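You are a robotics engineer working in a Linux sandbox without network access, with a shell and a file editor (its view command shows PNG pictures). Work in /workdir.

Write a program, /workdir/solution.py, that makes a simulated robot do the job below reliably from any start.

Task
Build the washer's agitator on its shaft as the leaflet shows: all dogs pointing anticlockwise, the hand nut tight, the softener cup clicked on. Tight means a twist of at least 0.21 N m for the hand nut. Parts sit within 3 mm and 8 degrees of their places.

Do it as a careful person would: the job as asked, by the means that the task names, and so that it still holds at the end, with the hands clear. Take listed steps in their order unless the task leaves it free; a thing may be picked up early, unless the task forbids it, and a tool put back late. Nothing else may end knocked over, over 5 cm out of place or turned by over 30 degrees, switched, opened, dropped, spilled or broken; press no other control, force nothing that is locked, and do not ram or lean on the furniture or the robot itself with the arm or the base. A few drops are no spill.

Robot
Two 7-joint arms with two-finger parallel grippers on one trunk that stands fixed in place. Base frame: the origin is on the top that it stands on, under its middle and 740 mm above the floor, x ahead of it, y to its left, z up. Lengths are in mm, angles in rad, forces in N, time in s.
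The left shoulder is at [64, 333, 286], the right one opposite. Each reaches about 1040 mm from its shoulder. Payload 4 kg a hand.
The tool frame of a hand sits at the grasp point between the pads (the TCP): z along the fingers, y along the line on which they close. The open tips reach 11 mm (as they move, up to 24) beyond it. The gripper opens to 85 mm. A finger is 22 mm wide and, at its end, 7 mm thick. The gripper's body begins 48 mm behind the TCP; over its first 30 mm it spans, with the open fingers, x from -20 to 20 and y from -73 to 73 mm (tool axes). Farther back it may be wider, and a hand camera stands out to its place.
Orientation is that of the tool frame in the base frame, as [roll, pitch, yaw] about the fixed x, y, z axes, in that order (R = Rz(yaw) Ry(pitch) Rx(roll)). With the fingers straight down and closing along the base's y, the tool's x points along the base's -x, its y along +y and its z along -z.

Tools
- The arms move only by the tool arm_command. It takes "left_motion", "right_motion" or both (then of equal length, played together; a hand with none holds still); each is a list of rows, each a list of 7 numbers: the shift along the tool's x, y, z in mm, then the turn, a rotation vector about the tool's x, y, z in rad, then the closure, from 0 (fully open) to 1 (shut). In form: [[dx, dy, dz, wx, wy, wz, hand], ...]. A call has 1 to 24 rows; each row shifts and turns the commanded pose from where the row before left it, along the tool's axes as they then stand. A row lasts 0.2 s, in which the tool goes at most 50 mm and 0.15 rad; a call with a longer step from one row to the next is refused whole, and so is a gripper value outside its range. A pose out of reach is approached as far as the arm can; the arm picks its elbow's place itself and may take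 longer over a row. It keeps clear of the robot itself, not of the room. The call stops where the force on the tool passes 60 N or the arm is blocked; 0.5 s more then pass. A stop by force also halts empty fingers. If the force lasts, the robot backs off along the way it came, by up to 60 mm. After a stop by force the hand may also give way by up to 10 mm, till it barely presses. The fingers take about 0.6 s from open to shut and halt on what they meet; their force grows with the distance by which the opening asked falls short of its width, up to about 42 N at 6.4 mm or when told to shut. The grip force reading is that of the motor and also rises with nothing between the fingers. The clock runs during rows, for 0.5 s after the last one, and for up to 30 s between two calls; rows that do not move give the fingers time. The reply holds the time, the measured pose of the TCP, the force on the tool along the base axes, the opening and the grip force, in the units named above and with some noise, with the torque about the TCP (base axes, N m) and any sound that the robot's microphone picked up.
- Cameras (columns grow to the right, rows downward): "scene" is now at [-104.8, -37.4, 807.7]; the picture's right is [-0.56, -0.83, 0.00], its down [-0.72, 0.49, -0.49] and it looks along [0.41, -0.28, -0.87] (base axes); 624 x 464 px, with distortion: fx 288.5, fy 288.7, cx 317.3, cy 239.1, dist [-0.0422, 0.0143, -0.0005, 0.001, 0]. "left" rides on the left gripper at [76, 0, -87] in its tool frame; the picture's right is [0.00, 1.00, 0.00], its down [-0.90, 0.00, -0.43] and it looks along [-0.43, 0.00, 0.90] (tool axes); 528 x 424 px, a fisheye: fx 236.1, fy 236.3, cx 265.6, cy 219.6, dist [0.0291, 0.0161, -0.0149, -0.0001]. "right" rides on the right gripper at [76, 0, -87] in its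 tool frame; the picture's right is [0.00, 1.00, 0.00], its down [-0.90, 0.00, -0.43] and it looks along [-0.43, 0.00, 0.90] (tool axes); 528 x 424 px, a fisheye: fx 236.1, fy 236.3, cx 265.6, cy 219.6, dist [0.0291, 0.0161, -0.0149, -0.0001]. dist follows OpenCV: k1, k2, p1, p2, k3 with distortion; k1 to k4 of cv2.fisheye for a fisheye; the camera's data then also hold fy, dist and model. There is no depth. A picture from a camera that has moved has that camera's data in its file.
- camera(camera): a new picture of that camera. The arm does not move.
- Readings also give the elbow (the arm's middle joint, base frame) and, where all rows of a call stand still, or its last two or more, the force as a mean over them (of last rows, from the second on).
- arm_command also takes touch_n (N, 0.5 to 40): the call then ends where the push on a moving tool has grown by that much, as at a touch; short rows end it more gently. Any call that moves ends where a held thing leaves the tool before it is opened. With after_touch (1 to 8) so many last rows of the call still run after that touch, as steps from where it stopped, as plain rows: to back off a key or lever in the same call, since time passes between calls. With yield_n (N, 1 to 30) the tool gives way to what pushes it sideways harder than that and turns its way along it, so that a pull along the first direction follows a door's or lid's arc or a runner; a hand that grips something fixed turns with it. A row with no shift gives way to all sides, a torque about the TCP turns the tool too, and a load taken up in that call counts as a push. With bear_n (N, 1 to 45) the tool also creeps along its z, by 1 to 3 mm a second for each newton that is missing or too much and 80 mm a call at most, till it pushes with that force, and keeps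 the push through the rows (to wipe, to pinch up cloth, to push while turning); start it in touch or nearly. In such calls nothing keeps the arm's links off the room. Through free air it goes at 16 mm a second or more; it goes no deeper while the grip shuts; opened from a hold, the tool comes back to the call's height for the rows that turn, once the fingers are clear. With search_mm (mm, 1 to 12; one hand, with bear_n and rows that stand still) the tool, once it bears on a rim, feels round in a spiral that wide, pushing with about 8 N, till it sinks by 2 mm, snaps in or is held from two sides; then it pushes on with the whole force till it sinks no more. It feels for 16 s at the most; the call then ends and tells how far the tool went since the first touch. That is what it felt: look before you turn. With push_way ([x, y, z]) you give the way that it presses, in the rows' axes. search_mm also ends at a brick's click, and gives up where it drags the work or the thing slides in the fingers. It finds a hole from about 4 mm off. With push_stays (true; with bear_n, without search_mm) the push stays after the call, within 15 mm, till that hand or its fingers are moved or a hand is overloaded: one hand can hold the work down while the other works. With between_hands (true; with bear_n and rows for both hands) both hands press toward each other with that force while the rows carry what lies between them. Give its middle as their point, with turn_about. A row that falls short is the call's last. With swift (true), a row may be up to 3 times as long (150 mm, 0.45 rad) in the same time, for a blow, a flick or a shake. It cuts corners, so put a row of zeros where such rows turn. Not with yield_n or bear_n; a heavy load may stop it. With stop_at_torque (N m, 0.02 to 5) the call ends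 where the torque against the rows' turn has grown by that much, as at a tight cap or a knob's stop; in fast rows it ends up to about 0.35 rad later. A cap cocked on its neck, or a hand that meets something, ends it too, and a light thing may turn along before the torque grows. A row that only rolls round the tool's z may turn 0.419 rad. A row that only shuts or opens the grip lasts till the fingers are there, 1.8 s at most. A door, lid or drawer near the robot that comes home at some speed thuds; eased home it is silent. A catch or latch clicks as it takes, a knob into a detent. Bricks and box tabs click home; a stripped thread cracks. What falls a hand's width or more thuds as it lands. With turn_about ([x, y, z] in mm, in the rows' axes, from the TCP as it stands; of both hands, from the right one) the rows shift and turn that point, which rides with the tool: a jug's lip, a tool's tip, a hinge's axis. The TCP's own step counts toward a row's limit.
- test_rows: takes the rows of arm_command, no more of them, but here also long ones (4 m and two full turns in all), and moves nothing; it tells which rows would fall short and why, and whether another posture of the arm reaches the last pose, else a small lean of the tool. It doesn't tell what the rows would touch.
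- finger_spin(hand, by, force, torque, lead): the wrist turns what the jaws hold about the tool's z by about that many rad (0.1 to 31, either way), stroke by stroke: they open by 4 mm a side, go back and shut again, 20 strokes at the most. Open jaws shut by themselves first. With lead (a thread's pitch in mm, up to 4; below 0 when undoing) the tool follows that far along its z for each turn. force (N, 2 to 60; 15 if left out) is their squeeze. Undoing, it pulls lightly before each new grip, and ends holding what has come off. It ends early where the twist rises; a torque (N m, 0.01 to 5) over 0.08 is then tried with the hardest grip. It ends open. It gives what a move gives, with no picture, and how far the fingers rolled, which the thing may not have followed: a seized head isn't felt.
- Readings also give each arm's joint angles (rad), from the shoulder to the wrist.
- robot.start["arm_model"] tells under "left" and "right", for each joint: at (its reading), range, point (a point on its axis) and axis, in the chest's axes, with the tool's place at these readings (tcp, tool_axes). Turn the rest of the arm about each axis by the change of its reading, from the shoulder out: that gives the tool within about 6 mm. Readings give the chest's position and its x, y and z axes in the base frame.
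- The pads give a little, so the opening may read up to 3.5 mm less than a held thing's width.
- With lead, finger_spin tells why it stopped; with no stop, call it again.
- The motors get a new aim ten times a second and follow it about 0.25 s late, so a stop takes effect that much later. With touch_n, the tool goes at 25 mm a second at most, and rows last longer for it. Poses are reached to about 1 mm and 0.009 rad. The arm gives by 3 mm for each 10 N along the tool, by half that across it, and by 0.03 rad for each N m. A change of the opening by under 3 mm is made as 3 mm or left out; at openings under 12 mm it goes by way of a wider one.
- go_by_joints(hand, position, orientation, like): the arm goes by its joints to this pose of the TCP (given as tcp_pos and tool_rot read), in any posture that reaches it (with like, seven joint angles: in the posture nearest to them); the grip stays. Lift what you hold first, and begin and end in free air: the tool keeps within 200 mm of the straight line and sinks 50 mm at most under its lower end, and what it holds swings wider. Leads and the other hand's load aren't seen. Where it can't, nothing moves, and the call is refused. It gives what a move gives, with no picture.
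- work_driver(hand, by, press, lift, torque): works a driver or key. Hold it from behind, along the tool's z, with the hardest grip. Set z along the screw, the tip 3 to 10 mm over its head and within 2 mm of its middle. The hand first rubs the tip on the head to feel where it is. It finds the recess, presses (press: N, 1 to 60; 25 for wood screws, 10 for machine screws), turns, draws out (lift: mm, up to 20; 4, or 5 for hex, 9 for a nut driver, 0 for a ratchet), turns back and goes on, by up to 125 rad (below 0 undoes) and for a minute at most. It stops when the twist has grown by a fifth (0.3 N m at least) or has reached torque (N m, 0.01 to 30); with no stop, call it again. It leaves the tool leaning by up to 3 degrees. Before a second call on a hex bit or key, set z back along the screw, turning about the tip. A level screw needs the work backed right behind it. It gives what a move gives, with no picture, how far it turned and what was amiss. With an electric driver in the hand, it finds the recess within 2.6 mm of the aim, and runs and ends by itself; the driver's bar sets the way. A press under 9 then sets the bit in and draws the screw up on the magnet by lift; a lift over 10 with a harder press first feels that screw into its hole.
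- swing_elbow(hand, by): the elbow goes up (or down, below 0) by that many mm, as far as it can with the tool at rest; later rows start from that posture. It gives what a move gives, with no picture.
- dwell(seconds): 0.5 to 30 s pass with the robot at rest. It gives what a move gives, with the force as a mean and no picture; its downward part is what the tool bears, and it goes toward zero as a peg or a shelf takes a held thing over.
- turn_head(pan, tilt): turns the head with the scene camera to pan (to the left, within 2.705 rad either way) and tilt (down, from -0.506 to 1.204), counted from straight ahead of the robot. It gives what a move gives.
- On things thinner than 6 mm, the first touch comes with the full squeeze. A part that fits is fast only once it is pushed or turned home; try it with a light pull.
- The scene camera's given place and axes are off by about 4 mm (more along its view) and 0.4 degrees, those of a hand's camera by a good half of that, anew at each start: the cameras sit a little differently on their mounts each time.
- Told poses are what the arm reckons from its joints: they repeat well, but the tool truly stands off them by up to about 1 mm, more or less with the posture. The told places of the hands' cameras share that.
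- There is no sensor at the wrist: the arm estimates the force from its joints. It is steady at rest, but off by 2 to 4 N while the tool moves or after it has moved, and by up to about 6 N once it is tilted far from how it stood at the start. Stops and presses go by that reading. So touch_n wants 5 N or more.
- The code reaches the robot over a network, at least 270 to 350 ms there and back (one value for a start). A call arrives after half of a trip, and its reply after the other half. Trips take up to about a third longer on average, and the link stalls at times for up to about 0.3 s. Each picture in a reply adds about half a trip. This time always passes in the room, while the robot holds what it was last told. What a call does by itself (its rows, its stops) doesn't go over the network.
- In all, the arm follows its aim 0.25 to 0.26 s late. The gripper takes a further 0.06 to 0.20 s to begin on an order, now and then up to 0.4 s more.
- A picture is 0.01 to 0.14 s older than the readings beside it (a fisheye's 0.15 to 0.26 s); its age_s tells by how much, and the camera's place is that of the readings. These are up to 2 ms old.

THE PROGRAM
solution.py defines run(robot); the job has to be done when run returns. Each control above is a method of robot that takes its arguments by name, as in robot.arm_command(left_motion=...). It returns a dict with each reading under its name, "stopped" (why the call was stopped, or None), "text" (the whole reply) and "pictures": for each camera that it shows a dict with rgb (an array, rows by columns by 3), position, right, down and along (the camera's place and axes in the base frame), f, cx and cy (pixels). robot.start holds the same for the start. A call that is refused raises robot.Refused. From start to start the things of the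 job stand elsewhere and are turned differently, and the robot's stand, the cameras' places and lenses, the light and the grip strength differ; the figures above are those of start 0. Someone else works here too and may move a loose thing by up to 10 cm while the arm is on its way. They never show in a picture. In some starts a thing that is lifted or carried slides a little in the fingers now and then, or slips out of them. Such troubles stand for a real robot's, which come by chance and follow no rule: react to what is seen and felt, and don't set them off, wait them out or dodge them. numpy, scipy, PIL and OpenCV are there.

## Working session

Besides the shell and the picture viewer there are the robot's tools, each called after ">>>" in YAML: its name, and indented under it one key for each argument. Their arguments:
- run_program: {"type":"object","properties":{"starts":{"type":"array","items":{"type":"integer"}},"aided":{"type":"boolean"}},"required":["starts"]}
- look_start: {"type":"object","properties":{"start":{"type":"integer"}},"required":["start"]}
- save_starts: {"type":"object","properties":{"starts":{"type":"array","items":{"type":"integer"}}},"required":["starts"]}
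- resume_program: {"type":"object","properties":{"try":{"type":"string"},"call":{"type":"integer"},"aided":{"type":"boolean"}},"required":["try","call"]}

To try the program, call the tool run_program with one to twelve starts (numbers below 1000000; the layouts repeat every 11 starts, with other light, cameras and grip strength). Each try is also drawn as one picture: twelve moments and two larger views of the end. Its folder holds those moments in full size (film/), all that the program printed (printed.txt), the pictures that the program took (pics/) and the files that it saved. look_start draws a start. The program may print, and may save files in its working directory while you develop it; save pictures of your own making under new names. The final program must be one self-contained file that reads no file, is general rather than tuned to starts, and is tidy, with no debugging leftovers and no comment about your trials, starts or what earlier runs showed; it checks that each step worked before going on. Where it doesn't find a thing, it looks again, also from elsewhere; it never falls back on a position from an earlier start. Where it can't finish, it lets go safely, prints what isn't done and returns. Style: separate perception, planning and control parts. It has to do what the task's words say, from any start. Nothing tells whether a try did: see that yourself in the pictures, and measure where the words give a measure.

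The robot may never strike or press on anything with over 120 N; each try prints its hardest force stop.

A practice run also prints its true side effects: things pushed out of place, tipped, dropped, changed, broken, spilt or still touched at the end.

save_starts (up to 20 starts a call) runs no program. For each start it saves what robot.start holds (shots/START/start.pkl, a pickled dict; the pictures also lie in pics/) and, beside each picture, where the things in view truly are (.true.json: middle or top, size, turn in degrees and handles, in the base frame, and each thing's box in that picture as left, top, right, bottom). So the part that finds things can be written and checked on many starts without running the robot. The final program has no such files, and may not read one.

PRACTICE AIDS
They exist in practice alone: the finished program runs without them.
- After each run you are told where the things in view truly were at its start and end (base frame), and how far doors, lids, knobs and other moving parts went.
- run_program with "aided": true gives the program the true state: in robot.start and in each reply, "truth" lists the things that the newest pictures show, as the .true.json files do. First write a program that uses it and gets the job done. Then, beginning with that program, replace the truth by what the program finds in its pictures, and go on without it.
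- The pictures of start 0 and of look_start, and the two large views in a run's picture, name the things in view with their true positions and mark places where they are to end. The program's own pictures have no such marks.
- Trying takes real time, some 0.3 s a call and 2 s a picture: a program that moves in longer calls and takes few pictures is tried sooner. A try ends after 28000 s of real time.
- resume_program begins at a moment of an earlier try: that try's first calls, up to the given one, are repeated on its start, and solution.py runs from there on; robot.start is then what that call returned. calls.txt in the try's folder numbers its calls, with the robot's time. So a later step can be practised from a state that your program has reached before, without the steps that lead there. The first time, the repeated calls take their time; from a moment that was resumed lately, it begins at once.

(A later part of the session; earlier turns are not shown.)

```bash
cd /workdir; wc -l src/*; cat src/6_job.py
```

```text
   28 src/0_debug.py
  153 src/1_geometry.py
  299 src/2_parts.py
  526 src/3_perception.py
  340 src/4_planning.py
  126 src/5_control.py
  560 src/6_job.py
 2032 total


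# ======================================================================================================
# The job
# ======================================================================================================

TRIES = 6
NUT_TORQUE = 0.45
PARKING = {"left": tool_down((300, 600, 400), 45 * DEG), "right": tool_down((330, -580, 420), -45 * DEG)}
LOOKOUTS = [tool_down(position, heading * DEG) for position, heading in (
    ((250, -200, 400), 15), ((200, 80, 400), 20), ((210, -540, 400), -20))]
MORE_LOOKOUTS = [tool_down(position, heading * DEG) for position, heading in (
    ((330, -400, 380), -10), ((340, -60, 380), 45), ((230, 130, 380), 90), ((130, -60, 400), 110),
    ((120, -560, 420), -70))]
SHAFT_STANDS = (-75, 76), (0, 0), (75, 76)
# Shifts and turns with which a part that has stuck is tried again.
JIGGLES = [(0, 0, 0)] + [(*radius * direction(k * 2.4)[:2], (-1) ** k * radius * 2.5 * DEG)
                         for k, radius in enumerate(0.5 * np.sqrt(np.arange(1, 19)))]


class Impossible(Exception):
    """The job cannot be finished."""


@dataclass(eq=False)
class Load:
    """A part in a hand, with its pose in the tool frame."""
    arm: Arm
    part: Part
    grip: np.ndarray
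    pinch: Pinch
    width: float

    @property
    def pose(self):
        return self.arm.pose @ self.grip

    @property
    def held(self):
        return self.arm.width > 0.5 * self.width

    @property
    def points(self):
        """Points on the hand and throughout the part, in the tool frame."""
        return np.vstack([hand_points(self.arm.width), apply(self.grip, self.part.filling)])

    def tool_for(self, pose):
        return pose @ inverse(self.grip)

    def check_held(self):
        if not self.held:
            raise Setback(f"the {self.part.name} is not in the hand")


class Job:
    def __init__(self, robot):
        self.robot = robot
        self.arms = {side: Arm(robot, side) for side in (BUILDER, HELPER)}
        self.builder = self.arms[BUILDER]
        self.linkages = {side: arm.linkage for side, arm in self.arms.items()}
        self.bench = Bench()
        self.load = None
        self.failed_grasps = []     # a grasp counts as failed from its beginning until it has worked
        self.used_places = []       # where parts have been set down
        self.begun = False          # whether the part that is due may be on the shaft already
        self.upset = set()          # the kinds of part that may have fallen over
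        self.lost_at = []           # where such a part left the fingers

    def obstacles(self, but=None):
        return [Obstacle(block) for block in self.bench.blocks(but)]

    # ---- finding things

    def survey(self):
        """Finds the shaft and the parts, and measures how the builder's camera sits."""
        self.arms[HELPER].travel(PARKING[HELPER])
        arm, views, plate = self.builder, [], None
        arm.set_opening(85)
        for lookout in LOOKOUTS + MORE_LOOKOUTS:
            if plate is None or len(views) < len(LOOKOUTS):
                arm.travel(lookout)
                views.append(arm.look())
                found = find_plate(views[-1]) if plate is None else None
                plate = found[0] if found and found[1] > 0.6 else plate
        if plate is None:
            raise Impossible("the shaft's plate was not found")
        note("plate", plate[:2, 3].round(1))
        if min(apart(plate, upright(*foot, 0)) for foot in ARM_FOOT.values()) < BASE.radius + 40:
            raise Impossible("an arm's foot stands where the vaned base has to go")
        self.bench.shaft = plate
        close_views = list(self.shaft_views(260, (-75, 76), (-75, 0), (0, 0), (75, 0), (75, 76)))
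        self.leave_shaft()
        error, self.bench.shaft, support = calibrate(views + close_views, plate)
        arm.mount = arm.mount @ error
        note("calibration", error[:3, 3].round(2), self.bench.shaft[:2, 3].round(2), round(yaw_of(self.bench.shaft) / DEG, 2), round(support, 2))
        if support < 0.5:
            raise Impossible("the shaft could not be measured")
        for view in views:
            view.lens = Lens(view.lens.picture, view.tool @ arm.mount)
            self.bench.update(view)
        for lookout in MORE_LOOKOUTS:
            if self.bench.missing:
                self.look_from(lookout)
        note("map", [(t.part.name, t.middle[:2].round().tolist(), round(t.merit, 2)) for t in self.bench.loose])

    def shaft_views(self, height, *stands):
        """Pictures of the shaft from above, each with a twist of the wrist in degrees and a step back from it."""
        arm, shaft = self.builder, self.bench.shaft[:3, 3]
        for twist, back in stands:
            heading = arm.linkage.bearing(shaft) + twist * DEG
            self.go_over_shaft(tool_down(shaft + UP * height - back * direction(heading), heading))
            yield arm.look()

    def go_over_shaft(self, tool):
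        """Brings the builder's empty hand to a pose above the agitator."""
        arm = self.builder
        self.make_way_for(arm)
        arm.rise_to(tool[2, 3])
        if apart(arm.aim, tool) > 130 or np.linalg.norm(turn_between(arm.aim, tool)) > 1.7:
            self.leave_shaft()
            arm.travel(staging_pose(raised(tool, max(TRAVEL_HEIGHTS[0] - tool[2, 3], 0)), arm.linkage))
        arm.go(raised(tool, max(arm.aim[2, 3] - tool[2, 3], 0)))
        arm.go(tool)

    def leave_shaft(self):
        arm = self.builder
        if self.bench.shaft is not None and apart(arm.aim, self.bench.shaft) < 130:
            arm.rise_to(TRAVEL_HEIGHTS[0])
            arm.go(staging_pose(arm.aim, arm.linkage))

    def look_from(self, lookout):
        self.make_way_for(self.builder)
        self.leave_shaft()
        self.builder.travel(lookout)
        view = self.builder.look()
        self.bench.update(view)
        note("searched", [(t.part.name, t.middle[:2].round().tolist(), round(t.merit, 2)) for t in self.bench.loose])
        return view

    def search(self, part):
        """The known parts of a kind; while there is none, looks from one place after another."""
        for lookout in LOOKOUTS + MORE_LOOKOUTS:
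            if not self.bench.known(part):
                self.look_from(lookout)
        return self.bench.known(part)

    def likely_places(self, part):
        """Where a part may lie: where it was lost, where it seems to stand, then wherever its colour shows."""
        while self.lost_at:
            yield self.lost_at.pop()
        yield from [thing.middle for thing in self.bench.known(part)]
        for lookout in LOOKOUTS + MORE_LOOKOUTS:
            view = self.look_from(lookout)
            yield from [thing.middle for thing in self.bench.known(part)] + self.bench.colour_spots(view, part)

    def track_down(self, part):
        """Examines one likely place after another; gives the part, whichever way up, and the views of it."""
        examined = []
        for place in self.likely_places(part):
            if all(np.hypot(*(place - other)[:2]) > 20 for other in examined):
                examined.append(place)
                views = list(self.views_round(place))
                thing = self.bench.examine(views, part, place)
                note("examined", part.name, place.round().tolist(), len(views), thing and (thing.middle.round(1), thing.pose[2, :3].round(2), round(thing.merit, 2), [round(f[0]) for f in FITS[:1]]))
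                if thing and self.grasp_for(thing):
                    return thing, views
        failure = Setback if self.failed_grasps else Impossible
        self.failed_grasps.clear()
        raise failure(f"the {part.name} was not found where it can be taken")

    def views_round(self, place):
        """Close pictures of a place from several sides."""
        arm = self.builder
        self.make_way_for(arm)
        for tool in plan_stands(place, self.obstacles(), arm.linkage):
            overhead = arm.linkage.overhead(tool)
            if apart(tool, self.bench.shaft) < 130:
                self.go_over_shaft(overhead)
            else:
                self.leave_shaft()
                arm.travel(overhead)
            arm.set_opening(85)
            arm.go(tool)
            yield arm.look()
            arm.go(overhead)

    # ---- taking parts

    def seats(self, part):
        return seat_choices(part, self.bench.shaft, self.bench.free_pins() if part is DOG else ())

    def seat_for(self, part, grip):
        return plan_seat(grip, self.seats(part), self.builder.linkage)

    def grasp_for(self, thing):
        grasps = plan_grasps(thing, self.obstacles(but=thing), self.linkages,
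                             lambda grip: self.seat_for(thing.part, grip) is not None)
        return next((grasp for grasp in grasps if not any(grasp.like(failed) for failed in self.failed_grasps)), None)

    def choose_grasp(self, part, things):
        grasps = list(filter(None, map(self.grasp_for, things)))
        if not grasps:
            raise Setback(f"the {part.name} was not found where it can be taken")
        return min(grasps, key=lambda grasp: grasp.cost + 100 * max(0.8 - grasp.thing.merit, 0))

    def last_look(self, grasp, views):
        """The thing as seen from over its grasp, or None if it is not there; views are earlier ones of it."""
        arm, thing = self.arms[grasp.side], grasp.thing
        if thing.standing:
            arm.set_opening(grasp.opening)
            arm.go(raised(grasp.tool, LOOK_HEIGHT))
            view, thing.seen_from = arm.look(), 1000
            self.bench.update(view)
            found = [other for other in self.bench.known(thing.part) if other.seen_from < 400]
        else:
            self.hover(grasp)
            view = arm.look()
            found = [self.bench.examine(views + [view], thing.part, thing.middle)] if grasp.side == BUILDER else []
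            note("close-up", [f and (f.middle.round(1), f.pose[2, :3].round(2), round(f.merit, 2)) for f in found], [(round(e), f.pose[2, :3].round(1).tolist()) for e, f in FITS[:1] + [f for f in FITS if f[1].pose[2, 0] * FITS[0][1].pose[2, 0] < -0.5][:1]])
        near = (other for other in found if other and np.linalg.norm(other.middle - thing.middle) < 14)
        return next(near, None) or self.bench.confirm(view, thing)

    def approach(self, part):
        """Brings a hand over a part; gives the grasp as planned from there."""
        for _ in range(TRIES):
            if part in self.upset:
                thing, views = self.track_down(part)
                planned = self.grasp_for(thing)
            else:
                planned, views = self.choose_grasp(part, self.search(part)), []
            arm = self.arms[planned.side]
            note("approach", part.name, planned.side, planned.tool[:3, 3].round(1), round(yaw_of(planned.tool) / DEG), round(lean_of(planned.tool) / DEG), planned.pinch.width, round(planned.cost, 1), planned.for_mounting)
            self.leave_shaft()
            self.make_way_for(arm)
            self.failed_grasps.append(planned)
            overhead = arm.linkage.overhead(planned.tool)
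            arm.travel(overhead)
            thing = self.last_look(planned, views)
            self.failed_grasps.remove(planned)
            grasp = thing and self.grasp_for(thing)
            if grasp and grasp.side == planned.side:
                if np.linalg.norm(turn_between(planned.tool, grasp.tool)) > 0.3:
                    arm.rise_to(overhead[2, 3])
                    arm.travel(arm.linkage.overhead(grasp.tool))
                return grasp
            note("not there", [(t.part.name, t.middle[:2].round().tolist(), round(t.merit, 2)) for t in self.bench.loose])
            arm.rise_to(overhead[2, 3])
        raise Setback(f"the {part.name} was not where it had been seen")

    def make_way_for(self, arm):
        for other in self.arms.values():
            if other is not arm and apart(other.aim, PARKING[other.side]) > 10:
                other.rise_to(TRAVEL_HEIGHTS[1])
                other.travel(PARKING[other.side])

    def hover(self, grasp):
        """Comes down till the open fingers are just short of a part; gives that pose."""
        arm = self.arms[grasp.side]
        corners = apply(inverse(grasp.tool) @ grasp.thing.pose, grasp.thing.part.corners)
        above = grasp.tool @ pose_of((0, 0, max(corners[:, 2].min() - finger_reach(grasp.pinch.width), -25) - 12))
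        arm.set_opening(grasp.opening)
        arm.go(raised(above, arm.aim[2, 3] - above[2, 3]))
        arm.go(raised(above, min(arm.aim[2, 3] - above[2, 3], LOOK_HEIGHT)))
        arm.move(above, 12, touch_n=TOUCH)
        arm.settle(above, within=0.6)
        return above

    def close_on(self, grasp):
        """Comes down round a part and shuts the fingers on it."""
        arm, tool, name = self.arms[grasp.side], grasp.tool, grasp.thing.part.name
        above = self.hover(grasp)
        touched = not arm.move(arm.aim @ inverse(above) @ tool, 4, touch_n=TOUCH)
        if touched and arm.pose[2, 3] > tool[2, 3] + (2 if grasp.for_mounting else 4):
            raise Setback(f"the fingers met something on the way to the {name}")
        arm.set_opening(0)
        if not -grasp.pinch.give < arm.width - grasp.pinch.width < 4:
            raise Setback(f"the fingers did not close on the {name}")
        self.load = Load(arm, grasp.thing.part, inverse(arm.pose) @ grasp.thing.pose, grasp.pinch, arm.width)

    def pick(self, grasp):
        """Takes a part up; tells whether it is held so that it can be mounted."""
        thing = grasp.thing
        self.failed_grasps.append(grasp)
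        self.close_on(grasp)
        load, arm = self.load, self.load.arm
        if grasp.for_mounting:
            view = arm.look()
            held = fit_on_table(view, thing, 8)
            if not held:
                self.load = None
                raise Setback(f"the {thing.part.name} is not seen between the fingers")
            load.grip = inverse(view.tool) @ held.pose
            note("grip", thing.part.name, load.grip[:3, 3].round(2), round(yaw_of(load.grip) / DEG, 1), round(held.merit, 2), "moved", (held.pose - thing.pose)[:2, 3].round(2))
        self.bench.forget(thing)
        self.failed_grasps.remove(grasp)
        arm.go(raised(arm.aim, 20), 10)
        load.check_held()
        return grasp.for_mounting and self.seat_for(thing.part, load.grip) is not None

    def fetch(self, part):
        """Gets the part into the builder's hand, by way of a better place if need be."""
        for _ in range(TRIES):
            if self.pick(self.approach(part)):
                return
            self.set_down()
        raise Setback(f"the {part.name} could not be taken the right way")

    def carry(self, tool):
        """Brings the hand with its load over a pose."""
        load, arm = self.load, self.load.arm
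        path = plan_carry(arm.aim, tool, load.points, self.obstacles(), Obstacle(self.bench.table), arm.linkage)
        note("carry", [round(p[2, 3]) for p in path])
        if not arm.follow(path, 22):
            raise Setback(f"the arm was stopped while it carried the {load.part.name}")
        load.check_held()

    def recheck_grip(self):
        """Looks at the load and allows for a slide in the fingers; tells whether there was one."""
        load = self.load
        grip = fit_in_hand(load.arm.look(), load.part, load.grip)
        note("recheck", None if grip is None else ((grip - load.grip)[:3, 3].round(1), (turn_between(load.grip, grip) / DEG).round(1)))
        if grip is not None:
            load.grip = grip
        return grip is not None

    def set_down(self):
        """Puts the load on a free piece of the table, as near upright as the hand can lean there."""
        load, arm, obstacles = self.load, self.load.arm, self.obstacles()
        places = free_places(Thing(load.part, load.pose), obstacles, Obstacle(self.bench.table),
                             self.builder.linkage, self.used_places)
        tools = (plan_set_down(load.part, load.grip, lean, places, obstacles, arm.linkage)
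                 for lean in (righting_lean(load.grip, load.pinch, lean_of(arm.aim))[0], lean_of(arm.aim)))
        tool = next((tool for tool in tools if tool is not None), None)
        if tool is None:
            raise Impossible("there is no free place on the table")
        note("set down", tool[:3, 3].round(), [round(x / DEG) for x in righting_lean(load.grip, load.pinch, lean_of(arm.aim))])
        self.used_places.append(Thing(load.part, tool @ load.grip).middle)
        level = tool_down((*tool[:2, 3], TRAVEL_HEIGHTS[1]), yaw_of(tool))
        steep = abs(lean_of(tool)) > SLIGHT_LEAN
        self.carry(level if steep else tool)
        if steep:
            height = leaning_height(tool, load.points, obstacles, arm.linkage)
            note("lean at", height)
            arm.go(raised(level, height - level[2, 3]), 22)
            arm.travel(raised(tool, height - tool[2, 3]))
        arm.go(raised(tool, 20), 20)
        arm.lower(22, 3)
        load.check_held()
        self.bench.loose.append(Thing(load.part, laid_flat(Thing(load.part, tool @ load.grip)), seen_from=1000))
        self.let_go(load.width + 14)
        arm.rise_to(tool[2, 3] + 60, 15)
        arm.rise_to(level[2, 3])
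        arm.travel(level)

    def let_go(self, opening):
        self.load.arm.set_opening(opening)
        self.load = None

    # ---- mounting parts

    def slide_on(self, seat, height):
        """Lowers the load from a height along its guide, shifting it a little wherever it sticks."""
        load, arm, part = self.load, self.builder, self.load.part
        for count, (dx, dy, turn) in enumerate(JIGGLES):
            above = shifted(seat, (dx, dy, height - part.seat)) @ upright(0, 0, 0, turn * (part.symmetry == 4))
            arm.go(load.tool_for(above), 15)
            arm.settle(load.tool_for(above), load.grip[:3, 3])
            load.check_held()
            lowest = max(part.seat - 2, SHAFT_TOP - 45 - (arm.pose - load.pose)[2, 3])
            free = arm.lower(height - lowest, 4, 12)
            home = (THREAD_START if part is NUT else part.seat) + HEIGHT_TOLERANCE
            note("lowered", part.name, (load.pose - seat)[:3, 3].round(1), round(load.pose[2, 3], 1), free)
            if not free and load.pose[2, 3] > home and count % 6 == 0:
                self.recheck_grip()
            height = load.pose[2, 3]
            if free or height < home or (count > 1 and height < part.guided):
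                return
            height += 3
            arm.rise_to(arm.aim[2, 3] + 3)
        raise Setback(f"the {part.name} would not go on")

    def tighten(self, seat):
        """Screws the nut down from where it rests on the thread."""
        arm, height = self.builder, self.load.pose[2, 3]
        self.load = None

        def hold():
            return tool_down((*seat[:2, 3], height + NUT.tips[0] + finger_reach(NUT.width)), yaw_of(arm.aim))

        if arm.pose[2, 3] > hold()[2, 3] + 2:
            arm.set_opening(NUT.opening)
            arm.go(hold())
            arm.set_opening(0)
        arm.press(5, 0.6)
        for _ in range(TRIES):
            angle, tight = arm.spin(20, NUT_TORQUE)
            note("spin", angle, tight)
            height = max(height - angle / TURN * THREAD_PITCH, NUT.seat)
            arm.go(hold())
            if tight:
                return
        raise Setback("the hand nut did not come tight")

    def click_on(self):
        """Presses the cup home and tries it with a light pull."""
        arm = self.builder
        for force in (22, 35):
            arm.press(force, 1.6)
            if not arm.move(raised(arm.aim, 6), 1, touch_n=TOUCH):
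                return
            arm.lower(8)
        raise Setback("the softener cup did not click on")

    def put_on(self, seat, height):
        """Slides the load to its seat, fastens it if it has a fastening, and lets go."""
        part, arm = self.load.part, self.builder
        self.slide_on(seat, height)
        if part is NUT:
            self.tighten(seat)
        else:
            if part is CUP:
                self.click_on()
            self.let_go(part.width + (5 if part is DOG else 10))
        arm.rise_to(max(arm.aim[2, 3] + 45, SHAFT_TOP + 45), 20)

    def take_again(self, thing, seat):
        """Takes hold of a part that is on its guide but not as it should be."""
        grasp = plan_regrasp(thing, self.builder.linkage)
        note("take again", thing.part.name, (thing.pose - seat)[:3, 3].round(1), round(wrap(yaw_of(thing.pose) - yaw_of(seat)) / DEG, 1))
        self.go_over_shaft(raised(grasp.tool, max(SHAFT_TOP + 45 - grasp.tool[2, 3], 45)))
        self.close_on(grasp)
        self.recheck_grip()

    def find_on_shaft(self, part, seats):
        """Looks for a part on or over one of the seats, first from where the hand is; gives it and the seat."""
        seats = seats if part is DOG else seats[:1]
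        views = self.shaft_views(max(SHAFT_TOP, part.seat + part.height) + 45, *SHAFT_STANDS)
        if len(seats) == 1 and apart(self.builder.aim, self.bench.shaft) < 50:
            views = itertools.chain([self.builder.look()], views)
        for view in views:
            thing = fit_on_shaft(view, part, seats, self.bench.mounted)
            if thing:
                seat = nearest_seat(thing, seats)
                note("confirm", part.name, (thing.pose - seat)[:3, 3].round(1), round(wrap(yaw_of(thing.pose) - yaw_of(seat)) / DEG, 1), round(thing.merit, 2))
                if thing.pose[2, 3] < part.guided:
                    thing.pose[:2, 3] = seat[:2, 3]
                return thing, seat
            note("not on shaft", part.name)
        return None, None

    def dogs_in_place(self):
        """Looks at the mounted dogs again; the first that has swung or gone is due once more."""
        seats = seat_choices(DOG, self.bench.shaft, self.bench.pins())
        unsure = [thing for thing in self.bench.mounted if thing.part is DOG]
        for view in self.shaft_views(SHAFT_TOP + 45, *SHAFT_STANDS):
            fits = {}
            for dog in unsure:
                others = [thing for thing in self.bench.mounted if thing is not dog]
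                fits[dog] = fit_on_shaft(view, DOG, [nearest_seat(dog, seats)], others)
                note("dog check", (seat := nearest_seat(dog, seats)) is not None and (fit := fits[dog]) and ((fit.pose - seat)[:3, 3].round(1), round(wrap(yaw_of(fit.pose) - yaw_of(seat)) / DEG, 1), round(fit.merit, 2)), round(yaw_of(seat) / DEG))
            unsure = [dog for dog, fit in fits.items() if not (fit and is_seated(fit, nearest_seat(dog, seats)))]
            if all(fits.values()):
                break
        if unsure:
            self.bench.mounted.remove(unsure[0])
            self.begun = True
        return not unsure

    def add(self, part):
        """One try at mounting the part that is due, from wherever it is."""
        thing, seat = self.find_on_shaft(part, self.seats(part)) if self.begun else (None, None)
        if thing is None:
            self.begun = False
            if part is RETAINER and not self.dogs_in_place():
                return
            self.fetch(part)
            seat = self.seat_for(part, self.load.grip)
            self.begun = True
            self.carry(self.load.tool_for(seat))
            self.recheck_grip()
            self.put_on(seat, part.entry + 4)
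        elif part in (NUT, CUP) or not is_seated(thing, seat):
            self.take_again(thing, seat)
            self.put_on(seat, thing.pose[2, 3])
        thing, seat = self.find_on_shaft(part, [seat])
        if not (thing and is_seated(thing, seat)):
            raise Setback(f"the {part.name} is not seen in its seat")
        self.bench.mounted.append(Thing(part, seat))
        self.begun, self.lost_at = False, []

    # ---- the whole

    def put_back(self):
        """Puts the load on the table, unless it is fast on the shaft."""
        load = self.load
        lift = SHAFT_TOP + CARRY_MARGIN - load.pose[2, 3]
        if lift > 0 and apart(load.pose, self.bench.shaft) < 40 and not load.arm.lower(-lift, 4, 12):
            self.let_go(load.part.width + 8)
        else:
            self.set_down()
            self.begun = False

    def recover(self):
        """Gets the hands empty and up after a setback, and looks at what lies under them."""
        if self.load and self.load.held:
            self.put_back()
        if self.load:
            self.begun = apart(self.load.pose, self.bench.shaft) < 60
            self.lost_at = [self.load.pose[:3, 3] * (1, 1, 0)]
            self.load = None
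        for arm in self.arms.values():
            if arm.closure == 1:
                arm.set_opening(arm.width + 10)
            if arm.aim[2, 3] < TRAVEL_HEIGHTS[1]:
                arm.rise_to(TRAVEL_HEIGHTS[1] + 20, 20)
                arm.set_opening(85)
                self.bench.update(arm.look())

    def build(self):
        self.survey()
        tries, shaken = collections.Counter(), False
        while self.bench.due:
            part = self.bench.due[0]
            tries[part] += 1
            if tries[part] > TRIES + 3 * LEAFLET_ORDER.count(part):
                raise Impossible(f"the {part.name} could not be mounted")
            try:
                if shaken:
                    self.recover()
                shaken = False
                self.add(part)
            except Setback as setback:
                print(f"Trying again: {setback}.")
                note("SETBACK", setback)
                self.upset.add(part)
                shaken = True

    def stand_back(self):
        """Leaves the hands empty and clear of the work. A load that has no better place goes straight down."""
        for _ in range(TRIES):
            try:
                self.recover()
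                self.leave_shaft()
                self.builder.travel(PARKING[BUILDER])
                return self.make_way_for(self.builder)
            except (Setback, Impossible):
                if self.load and self.load.held:
                    self.load.arm.lower(self.load.pose[2, 3])
                    self.let_go(self.load.width + 10)


def run(robot):
    job = Job(robot)
    try:
        job.build()
        print("The agitator is built.")
    except (Impossible, Setback) as reason:
        print(f"Stopped: {reason}. Not mounted: {', '.join(part.name for part in job.bench.due)}.")
    finally:
        job.stand_back()
```

```bash
cd /workdir; cat src/3_perception.py
```

```text
# ======================================================================================================
# Perception
# ======================================================================================================

TABLE_AREA = (-30, 560, -900, 600)     # x and y limits of the search for parts
MAP_STEP = 2.5
EDGE_CONTRAST = 5.0


class Lens:
    """A fisheye camera's pose and its mapping of points to pixels."""

    def __init__(self, picture, pose):
        self.picture, self.pose = picture, pose
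        self.eye = pose[:3, 3]

    def project(self, points):
        picture = self.picture
        x, y, z = np.moveaxis((points - self.eye) @ self.pose[:3, :3], -1, 0)
        off_axis = np.maximum(np.hypot(x, y), 1e-9)
        angle = np.arctan2(off_axis, z)
        k, a2 = picture["dist"], np.minimum(angle, 1.2) ** 2
        scale = angle * (1 + a2 * (k[0] + a2 * (k[1] + a2 * (k[2] + a2 * k[3])))) / off_axis
        return np.stack([picture["cx"] + picture["f"] * x * scale, picture["cy"] + picture["fy"] * y * scale], -1)

    def remounted(self, change):
        return Lens(self.picture, self.pose @ pose_of(change[:3], change[3:6]))


def sample(image, pixels):
    pixels = pixels.astype(np.float32)
    return cv2.remap(image, pixels[..., 0], pixels[..., 1], cv2.INTER_LINEAR)


def table_grid(z, step=MAP_STEP):
    x, y = np.meshgrid(np.arange(*TABLE_AREA[:2], step), np.arange(*TABLE_AREA[2:], step))
    return np.stack([x, y, np.full_like(x, z)], -1).astype(np.float32)


class View:
    """One picture, with the lens that took it and the pixels in which the hand is not in the way."""

    def __init__(self, picture, tool, mount, width, gains=None):
        self.lens, self.tool = Lens(picture, tool @ mount), tool
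        raw = np.asarray(picture["rgb"], np.float32)
        self.free = np.zeros(raw.shape[:2], np.uint8)
        self.free[4:-4, 4:-4] = 1
        rows, columns = np.indices(self.free.shape)
        self.free[np.hypot(columns - picture["cx"], rows - picture["cy"]) > 1.1 * picture["f"]] = 0
        self.free &= 1 - self.covered([apply(tool, block) for block in hand_blocks(width)], 2)
        self.gains = gains
        if gains is None:
            grey = self.table_colour(raw)
            self.gains = grey.mean() / grey
        self.rgb = raw * self.gains.astype(np.float32)

    def covered(self, blocks, margin=0):
        """Mask of the pixels that show any of the convex blocks."""
        mask = np.zeros_like(self.free)
        shares = np.linspace(0, 1, 13)[:, None, None]
        for corners in blocks:
            points = (corners + shares * (np.roll(corners, len(corners) // 2, axis=0) - corners)).reshape(-1, 3)
            points = points[(points - self.lens.eye) @ self.lens.pose[:3, 2] > 0]
            if len(points):
                cv2.fillConvexPoly(mask, cv2.convexHull(self.lens.project(points).round().astype(np.int32)), 1)
        return cv2.dilate(mask, np.ones((2 * margin + 1,) * 2, np.uint8))

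    def table_colour(self, rgb):
        """The commonest near-grey colour where the table top lies."""
        grid = table_grid(0, 10.0)
        pixels = self.lens.project(grid[(grid[..., 0] > -100) & (grid[..., 0] < 380)])[None]
        colours = np.log(sample(rgb, pixels)[sample(self.free, pixels) > 0] + 4)
        grey = np.full(3, np.median(colours[:, 1]))
        for window in (0.2, 0.12, 0.07, 0.05):
            off = colours - grey
            near = (np.abs(off[:, ::2] - off[:, 1:2]).max(1) < window) & (np.abs(off[:, 1]) < 0.2 + 2 * window)
            if near.sum() > 20:
                grey = np.median(colours[near], 0)
        return np.exp(grey)

    def colour_maps(self):
        """How much each pixel looks like each colour, from 0 to 1."""
        logs = np.log((cv2.GaussianBlur(self.rgb, (0, 0), 0.7) + 4) / self.table_colour(self.rgb))
        light = logs[..., 1].astype(np.float32)
        red, blue = logs[..., 0] - light, logs[..., 2] - light
        warmth = red - blue
        level = np.clip(light * 80 + 128, 0, 255).astype(np.uint8)
        around = (cv2.medianBlur(level, 2 * int(30 * 240 / max(self.lens.eye[2], 150)) + 11) - 128.0) / 80

        def rise(value, start, end):
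            return np.clip((value - start) / (end - start), 0, 1).astype(np.float32)

        plain = rise(np.abs(warmth - 0.05), 0.33, 0.2) * rise(np.abs(red + blue), 0.45, 0.3)
        plate = rise(warmth, -0.12, -0.26)
        return {"orange": rise(warmth, 0.2, 0.5) * rise(red, 0.13, 0.28),
                "green": rise(-red - blue, 0.25, 0.55) * rise(red, -0.05, -0.2),
                "blue": rise(warmth, -0.3, -0.55),
                "plate": plate,
                "tan": rise(warmth, 0.08, 0.2) * rise(light, 0.0, 0.18) * rise(red, 0.3, 0.2),
                "white": plain * rise(light, 0.02, 0.25),
                "dark": plain * rise(light - np.minimum(around, 0.1), -0.08, -0.35),
                "top": np.maximum(rise(np.abs(warmth), 0.2, 0.12) * rise(np.abs(light + 0.15), 0.6, 0.4), plate)}


class Trace:
    """The edges of a shape that a view can see at a pose: their pixels and outward normals."""

    def __init__(self, view, shape, pose, lens=None, blockers=()):
        lens = lens or view.lens
        seen = shape.seen_from(apply(inverse(pose), lens.eye))
        for solid, place in blockers:
            to_solid = inverse(place)
            seen = seen[~solid.crossed(apply(to_solid, lens.eye), apply(to_solid @ pose, shape.points[seen]))[1]]
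        self.possible = max(len(seen), 1)
        if len(seen):
            seen = seen[sample(view.free, lens.project(apply(pose, shape.points[seen]))[None])[0] > 0]
        self.view, self.points, self.contrast = view, shape.points[seen], shape.contrast[seen]
        self.pixels = lens.project(apply(pose, self.points))
        along = lens.project(apply(pose, self.points + 0.2 * shape.tangents[seen])) - self.pixels
        outward = lens.project(apply(pose, self.points + 0.2 * shape.outward[seen])) - self.pixels
        self.along = along / np.maximum(np.linalg.norm(along, axis=1, keepdims=True), 1e-9)
        self.normals = self.along[:, ::-1] * (1, -1)
        self.normals *= np.sign((self.normals * outward).sum(1))[:, None]

    def __len__(self):
        return len(self.points)

    def steps(self, pixels, half=1.0):
        """The expected kind of contrast across each edge, at several pixels for each."""
        across = half * self.normals[:, None]
        change = sample(self.view.rgb, pixels - across) - sample(self.view.rgb, pixels + across)
        return np.einsum("nsk,nk->ns", change, self.contrast)

    def match(self, span):
        """Each edge's distance along its normal to the step in the picture; nan where there is none."""
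        if not len(self):
            return np.zeros(0)
        offsets = np.arange(-span - 0.5, span + 0.51, 0.25)
        line = self.pixels[:, None] + offsets[:, None] * self.normals[:, None]
        steps = sum(self.steps(line + k * self.along[:, None]) for k in (-0.8, 0, 0.8)) / 3
        steps = cv2.GaussianBlur(steps, (9, 1), 1.5, borderType=cv2.BORDER_REPLICATE)
        before, here, after = steps[:, :-2], steps[:, 1:-1], steps[:, 2:]
        peaks = (here >= before) & (here > after) & (here > EDGE_CONTRAST)
        best = np.argmax(peaks * here * np.exp(-0.5 * (offsets[1:-1] / span) ** 2), axis=1)
        pick = np.arange(len(best)), best
        fine = 0.125 * (after - before)[pick] / np.maximum((2 * here - before - after)[pick], 1e-6)
        return np.where(peaks[pick], offsets[best + 1] + fine, np.nan)

    def support(self, within=0.9):
        """The share of the edges that the picture shows where they should be."""
        return float((np.abs(self.match(2.0)) < within).sum() / max(len(self), 0.5 * self.possible))

    def evidence(self):
        """The count of the edges that are found, each less for being off, less those that are not."""
        offsets = np.nan_to_num(self.match(2.0), nan=2.0)
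        return float((2 * np.exp(-(offsets / 0.8) ** 2) - 0.7).sum())


def align(layout, spreads, spans=(4, 2.5, 1.5), blockers=()):
    """The parameters with which layout(parameters), a list of (view, lens, shape, pose), fits the pictures.

    spreads are the parameters' likely sizes; one of zero is held.
    """
    spreads = np.array(spreads, float)
    loose = np.flatnonzero(spreads)
    values = np.zeros(len(spreads))
    for span in spans:
        targets = []
        for view, lens, shape, pose in layout(values):
            trace = Trace(view, shape, pose, lens, blockers)
            offsets = trace.match(span)
            found = ~np.isnan(offsets)
            pixels = trace.pixels + offsets[:, None] * trace.normals
            targets.append((trace.points[found], pixels[found], trace.normals[found]))

        def misses(trial):
            return np.concatenate([((lens.project(apply(pose, points)) - pixels) * normals).sum(1)
                                   for (_, lens, _, pose), (points, pixels, normals) in zip(layout(trial), targets)])

        miss = misses(values)
        slopes = np.stack([(misses(values + 0.01 * spreads * (np.arange(len(values)) == i)) - miss) * 100
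                           for i in loose], 1)
        so_far, step = values[loose] / spreads[loose], np.zeros(len(loose))
        for scale in np.geomspace(span / 2, max(0.3, span / 6), 6):
            weighted = slopes.T / (1 + ((miss + slopes @ step) / scale) ** 2)
            step = np.linalg.solve(weighted @ slopes + np.eye(len(loose)), -weighted @ miss - so_far)
        values[loose] += step * spreads[loose]
    return values


def refine(view, shape, pose, spreads, about=None, spans=(4, 2.5, 1.5), blockers=()):
    """The pose near the given one that fits the view, and its support."""
    about = pose_of(pose[:3, 3]) if about is None else about
    change = align(lambda values: [(view, view.lens, shape, nudged(pose, values, about))], spreads, spans, blockers)
    pose = nudged(pose, change, about)
    return pose, Trace(view, shape, pose, blockers=blockers).support()


def scan(view, shape, poses, reach, blockers=()):
    """Tries each pose at level shifts up to reach; gives (score, pose) for each, the best first."""
    results = []
    for pose in poses:
        trace = Trace(view, shape, pose, blockers=blockers)
        if len(trace) < 8:
            continue
        places = apply(pose, trace.points)
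        per_mm = np.stack([view.lens.project(places + axis) - trace.pixels for axis in np.eye(3)[:2]], 1)
        count = int(np.clip(reach * np.abs(per_mm).max((1, 2)).mean() / 1.3, 2, 14))
        shifts = (np.indices((2 * count + 1,) * 2).reshape(2, -1).T - count) * reach / count
        steps = trace.steps(trace.pixels[:, None] + shifts @ per_mm, 1.5)
        scores = np.tanh(np.maximum(steps, -5) / 25).sum(0) / max(len(trace), 0.5 * trace.possible)
        results.append((float(scores.max()), shifted(pose, (*shifts[scores.argmax()], 0))))
    return sorted(results, key=lambda result: -result[0])


def yaw_choices(part):
    return {0: [0.0], 4: np.arange(10) * TURN / 40, 1: np.arange(24) * TURN / 24}[part.symmetry]


def level_spreads(part, shift):
    return shift, shift, 0, 0, 0, 0.2 if part.symmetry else 0


def locate(view, part, middle, reach):
    """The part standing on the table with its middle within reach of the given place, or None."""
    poses = [upright(*middle[:2], 0, yaw) @ pose_of(-part.middle * (1, 1, 0)) for yaw in yaw_choices(part)]
    things = [Thing(part, *refine(view, part.shape, pose, level_spreads(part, 5), spans=(3, 2, 1.5)))
              for _, pose in scan(view, part.shape, poses, reach)[:2]]
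    return max(things, key=lambda thing: thing.merit, default=None)


def spots(view, colour, ground, usable, spot, count):
    """Places on the table where a spot of the colour lies on bare top, the clearest first."""
    inner, outer, z = spot
    grid = table_grid(z, MAP_STEP * (2 if outer > 45 else 1))
    step = grid[0, 1, 0] - grid[0, 0, 0]
    pixels = view.lens.project(grid)
    sight = view.lens.eye - grid
    usable = sample(usable.astype(np.float32), pixels) * (sight[..., 2] > 0.55 * np.linalg.norm(sight, axis=-1))
    size = int((1.3 * outer + 18) / step)
    distance = np.hypot(*(np.indices((2 * size + 1,) * 2) - size)) * step
    inside = (distance >= inner) & (distance <= outer)
    outside = (distance > 1.15 * outer + 8) & (distance < size * step) | (distance < inner - 10)

    def mean(image, where):
        kernel = where.astype(np.float32) / where.sum()
        return cv2.filter2D(image * usable, -1, kernel) / np.maximum(cv2.filter2D(usable, -1, kernel), 0.6)

    colour = sample(colour, pixels)
    score = (mean(colour, inside) - mean(colour, outside)) * (mean(sample(ground, pixels), outside) > 0.25)
    found = []
    while len(found) < count and score.max() > 0.22:
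        row, column = np.unravel_index(score.argmax(), score.shape)
        found.append(grid[row, column].astype(float))
        cv2.circle(score, (int(column), int(row)), int(max(outer, 18) / step), 0, -1)
    return found


def colour_share(view, colour, thing):
    """How much of the colour the picture has just inside the thing's outline."""
    trace = Trace(view, thing.part.shape, thing.pose)
    inside = (trace.pixels - trace.normals)[trace.contrast @ thing.part.shape.contrast[0] > 0.9]
    return float(sample(colour, inside[None]).mean()) if len(inside) else 0.0


def find_parts(view, wanted, known_blocks):
    """The loose parts of the wanted kinds that the view shows; known_blocks are left out of the search."""
    maps = view.colour_maps()
    usable = view.free & (1 - view.covered(known_blocks, 1))
    found = []
    for part in sorted(set(wanted), key=lambda part: -part.height * part.radius):
        count, mine = wanted.count(part), []
        for middle in spots(view, maps[part.colour], maps["top"], usable, part.spot, count + 4):
            thing = locate(view, part, middle, 6 + 0.3 * part.height)
            if thing and thing.merit > part.least_merit and colour_share(view, maps[part.colour], thing) > 0.3:
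                mine.append(thing)
        for thing in sorted(mine, key=lambda thing: -thing.merit):
            if count and not any(thing.overlaps(other) for other in found):
                found.append(thing)
                usable = usable & (1 - view.covered(thing.blocks()))
                count -= 1
    return found


def find_plate(view):
    """The pose of the plate under the shaft and its support, or None."""
    maps = view.colour_maps()
    results = []
    for middle in spots(view, maps["plate"], maps["top"], view.free, (0, PLATE_HALF, PLATE_TOP), 2):
        poses = [upright(*middle[:2], 0, yaw) for yaw in np.arange(-45, 45, 3) * DEG]
        for _, pose in scan(view, PLATE, poses, 30)[:1]:
            results.append(refine(view, PLATE, pose, (8, 8, 0, 0, 0, 0.05), spans=(6, 4, 2)))
    return max(results, key=lambda result: result[1], default=None)


def calibrate(views, plate):
    """From views of the plate and down the shaft: the camera's error on its mount and the shaft's pose."""
    plate_about = pose_of(plate[:3, 3])

    def layout(values, with_shaft):
        place = nudged(plate, (*values[6:8], 0, 0, 0, values[8]), plate_about)
        items = [(view, view.lens.remounted(values), PLATE, place) for view in views]
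        return items + [(view, lens, SHAFT, shifted(place, (*values[9:11], 0))) for view, lens, _, _ in items
                        if with_shaft and apart(lens.pose, place) < 90]

    spreads = (3, 3, 4, 0.006, 0.006, 0.006, 5, 5, 0.02)
    rough = np.r_[align(lambda values: layout(values, False), spreads, (6, 4, 2.5)), 0, 0]
    values = rough + align(lambda values: layout(rough + values, True), (*spreads, 1.5, 1.5), (3, 2, 1.5))
    items = layout(values, True)
    support = np.median([Trace(view, shape, pose, lens).support() for view, lens, shape, pose in items])
    return pose_of(values[:3], values[3:6]), items[-1][3], float(support)


def fit_on_table(view, thing, reach):
    """A closer fit of a part that should stand near where it was seen, or None if it does not."""
    part = thing.part
    fits = [Thing(part, *refine(view, part.shape, thing.pose, level_spreads(part, 3)))]
    if fits[0].merit < 0.85:
        fits.append(locate(view, part, thing.middle, reach))
    best = max(filter(None, fits), key=lambda fit: fit.merit)
    return best if best.merit > 0.5 else None


def fit_in_hand(view, part, grip):
    """The grip of a held part that has plainly slid down or turned between the pads, or else None."""
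    held = view.tool @ grip
    spreads = 0.4, 0.4, 2, 0, 0, 0.12 if part.symmetry else 0
    fits = [refine(view, part.shape, raised(held, -drop), spreads, spans=(3, 2, 1.5)) for drop in range(0, 13, 3)]
    pose, support = max(fits, key=lambda fit: fit[1])
    turned = np.linalg.norm(turn_between(held, pose)) > (6 if part is DOG else 3) * DEG
    moved = turned or held[2, 3] - pose[2, 3] > 2.5
    if moved and support > max(0.45, Trace(view, part.shape, held).support() + 0.1):
        return inverse(view.tool) @ pose
    return None


def fit_on_shaft(view, part, seats, mounted):
    """The part as it sits at one of its seats or has stuck above it, or None."""
    blockers = [(solid, thing.pose) for thing in mounted if thing.part is not AUGER
                for solid in thing.part.shape.solids]
    turns = np.arange(-45, 45, 10) * DEG if part.symmetry else [0]
    poses = [seat @ upright(0, 0, height, turn) for seat in seats for turn in turns
             for height in np.arange(0, part.entry - part.seat + 3, 3.0)]
    spreads = 0.7, 0.7, 2, 0, 0, 0.1 if part.symmetry else 0
    shape = part.face or part.shape
    fits = [Thing(part, *refine(view, shape, pose, spreads, spans=(3, 2, 1.5), blockers=blockers))
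            for pose in [*seats, *(pose for _, pose in scan(view, shape, poses, 1.0, blockers)[:3])]]
    colour = view.colour_maps()[part.colour]
    fits = [fit for fit in fits if fit.merit > 0.55 and colour_share(view, colour, fit) > 0.12]
    return max(fits, key=lambda fit: fit.merit - 0.002 * fit.pose[2, 3], default=None)


def colour_heart(views, part, place, known):
    """The point near a place that has the part's colour in all views and is in no known thing, or None."""
    step = max(4.0, part.radius / 5)
    across, heights = np.arange(-70, 71, step), np.arange(0, SHAFT_TOP, step)
    grid = np.stack(np.meshgrid(place[0] + across, place[1] + across, heights, indexing="ij"), -1)
    points = grid.reshape(len(across), -1, 3)
    colour = np.min([sample(view.colour_maps()[part.colour] * view.free, view.lens.project(points))
                     for view in views], 0).ravel()
    for thing in known:
        for solid in thing.part.bulk if thing.part.colour == part.colour else ():
            colour[solid.gaps(apply(inverse(thing.pose), points.reshape(-1, 3))) < 8] = 0
    colour = ndimage.gaussian_filter(colour.reshape(grid.shape[:3]), 0.4 * part.radius / step, mode="constant")
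    return grid[np.unravel_index(colour.argmax(), colour.shape)] if colour.max() > 0.04 else None


def meeting_point(eyes, points):
    """The point nearest to the lines from each eye through its point."""
    ways = [(point - eye) / np.linalg.norm(point - eye) for eye, point in zip(eyes, points)]
    across = [1.001 * np.eye(3) - np.outer(way, way) for way in ways]
    return np.linalg.solve(sum(across), sum(each @ point for each, point in zip(across, points)))


def sweep_attitudes(views, part, heart):
    """Poses of the part near a point, any way up, that agree with the views; the best first."""
    guesses = []
    for tip in np.arange(0, {DOG: 360, RING: 91}.get(part, 181), 30) * DEG:
        for yaw in np.arange(0, 360, 15) * DEG if part.symmetry or abs(math.sin(tip)) > 0.1 else [0]:
            pose = upright(*heart, yaw) @ pose_of(rotvec=(0, tip, 0)) @ pose_of(-part.middle)
            found = [(view.lens.eye, *best) for view in views
                     for best in scan(view, part.shape, [pose], 4 + 0.3 * part.radius)]
            if len(found) > 1:
                eyes, scores, poses = zip(*found)
                middle = meeting_point(eyes, [apply(each, part.middle) for each in poses])
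                guesses.append((sum(scores), shifted(pose, middle - heart)))
    return [pose for _, pose in sorted(guesses, key=lambda guess: -guess[0])]


def laid_flat(thing):
    """The nearest pose in which the thing would rest on the table or on the plate."""
    faces = thing.part.resting_faces @ thing.pose[:3, :3].T
    face = faces[faces[:, 2].argmin()]
    turn = np.cross(UP, face) / np.sinc(math.acos(min(-face[2], 1)) / math.pi)
    pose = nudged(thing.pose, (0, 0, 0, *turn), pose_of(thing.middle))
    bottom = Thing(thing.part, pose).bottom
    return raised(pose, PLATE_TOP * (bottom > PLATE_TOP / 2) - bottom)


def fit_in_views(views, part, pose, spreads):
    """The evidence for the best fit of the part near a pose, and that fit."""
    about = pose_of(apply(pose, part.middle))
    change = align(lambda values: [(view, view.lens, part.shape, nudged(pose, values, about)) for view in views],
                   spreads, (3, 2, 1.5))
    pose = nudged(pose, change, about)
    traces = [Trace(view, part.shape, pose) for view in views]
    return sum(trace.evidence() for trace in traces), Thing(part, pose, np.median([t.support() for t in traces]))


def find_fallen(views, part, place, others, guesses=()):
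    """The part near a place, whichever way up it lies, or None. To rest flat counts as likelier than to lean."""
    heart = colour_heart(views, part, place, others)
    if heart is None:
        return None
    fits = []
    for pose in [*guesses, *sweep_attitudes(views, part, heart)[:20]]:
        evidence, leaning = fit_in_views(views, part, pose, (3, 3, 3, 0.2, 0.2, 0.2))
        flat = Thing(part, laid_flat(leaning))
        if leaning.bottom > -2.5 and np.abs(np.vstack(flat.blocks()) - np.vstack(leaning.blocks())).max() > 4:
            fits.append((0.75 * evidence, leaning))
        evidence, flat = fit_in_views(views, part, flat.pose, (3, 3, 0.3, 0, 0, 0.2))
        fits.append((evidence, Thing(part, laid_flat(flat), flat.merit)))
    fits = [fit for fit in fits if fit[0] > 20 * len(views) and fit[1].merit > 0.55]
    FITS[:] = sorted(fits, key=lambda fit: -fit[0])
    return max(fits, key=lambda fit: fit[0], default=(0, None))[1]


FITS = []


class Bench:
    """What is known of the table: the shaft, the loose parts and the mounted ones."""

    def __init__(self):
        self.shaft = None
        self.loose, self.mounted = [], []
        self.places_seen = []

    @property
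    def due(self):
        return list(LEAFLET_ORDER[len(self.mounted):])

    @property
    def missing(self):
        return [part for part in set(self.due) if len(self.known(part)) < self.due.count(part)]

    @property
    def table(self):
        """Points that are known to lie on the table."""
        return np.vstack([apply(self.shaft, PLATE.points), *self.places_seen])

    def pins(self):
        return [self.shaft @ upright(0, 0, 0, k * TURN / 4) @ pose_of((PIN_CIRCLE, 0, 0)) for k in range(4)]

    def free_pins(self):
        return [pin for pin in self.pins() if all(apart(pin, thing.pose) > 10 for thing in self.mounted)]

    def forget(self, thing):
        self.loose = [other for other in self.loose if other is not thing]

    def standing_blocks(self):
        blocks = ROBOT_BLOCKS + [apply(self.shaft, cylinder(9, 0, SHAFT_TOP, 8).corners)]
        return blocks + [block for thing in self.mounted for block in thing.blocks()]

    def blocks(self, but=None):
        plate = apply(self.shaft, Prism(square(PLATE_HALF), 0, PLATE_TOP).corners)
        loose = [block for thing in self.loose if thing is not but for block in thing.blocks()]
        return self.standing_blocks() + [plate] + loose

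    def in_sight(self, view, thing):
        """Whether nothing known stands between the camera and the thing's place."""
        trace = Trace(view, thing.part.shape, thing.pose)
        if len(trace) < 0.7 * trace.possible:
            return False
        hidden = view.covered([block for block in self.blocks(but=thing) if block[:, 2].max() > PLATE_TOP])
        return sample(hidden, trace.pixels[None]).mean() < 0.3

    def known(self, part):
        return [thing for thing in self.loose if thing.part is part]

    def colour_spots(self, view, part):
        """Places at which the view shows the part's colour on nothing that is known."""
        maps = view.colour_maps()
        blocks = self.standing_blocks() + [block for thing in self.loose for block in thing.blocks()]
        found = spots(view, maps[part.colour], maps["top"], view.free & (1 - view.covered(blocks, 1)), part.spot, 6)
        table = cv2.convexHull(self.table[:, :2].astype(np.float32))
        return [place for place in found if cv2.pointPolygonTest(table, tuple(place[:2]), True) > -120][:2]

    def examine(self, views, part, place):
        """Puts what close views show of a part at a place instead of what was known; gives the part or None."""
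        known = [thing for thing in self.known(part) if np.hypot(*(thing.middle - place)[:2]) < 20]
        if len(views) < 2:
            return known[0] if known else None
        self.loose = [thing for thing in self.loose if thing not in known]
        thing = find_fallen(views, part, place, self.loose + self.mounted, [thing.pose for thing in known])
        if thing:
            self.loose = [other for other in self.loose
                          if other.part.colour != part.colour or not other.overlaps(thing)] + [thing]
        return thing

    def confirm(self, view, thing):
        """Takes a part as one close view shows it, near where it was and the same way up; gives it or None."""
        self.forget(thing)
        fit = fit_in_views([view], thing.part, thing.pose, (3, 3, 0, 0, 0, 0.2))[1]
        note("confirmed?", fit.middle.round(1), round(fit.merit, 2))
        if fit.merit < thing.part.least_merit:
            return None
        self.loose.append(fit)
        return fit

    def update(self, view):
        """Takes in the loose parts that the view shows and forgets those that have gone."""
        sightings = find_parts(view, self.due, self.standing_blocks())
        for thing in [thing for thing in self.loose if self.in_sight(view, thing)]:
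            fit = fit_on_table(view, thing, 10)
            if fit is None:
                self.loose.remove(thing)
            elif fit.merit > thing.part.least_merit:
                sightings.append(fit)
        for thing in sightings:
            thing.seen_from = float(np.linalg.norm(thing.middle - view.lens.eye))
            rivals = [other for other in self.loose if thing.overlaps(other)]
            if all(thing.credit > other.credit for other in rivals):
                self.loose = [other for other in self.loose if other not in rivals] + [thing]
                self.places_seen += [thing.middle] * (thing.merit > 0.8)
```

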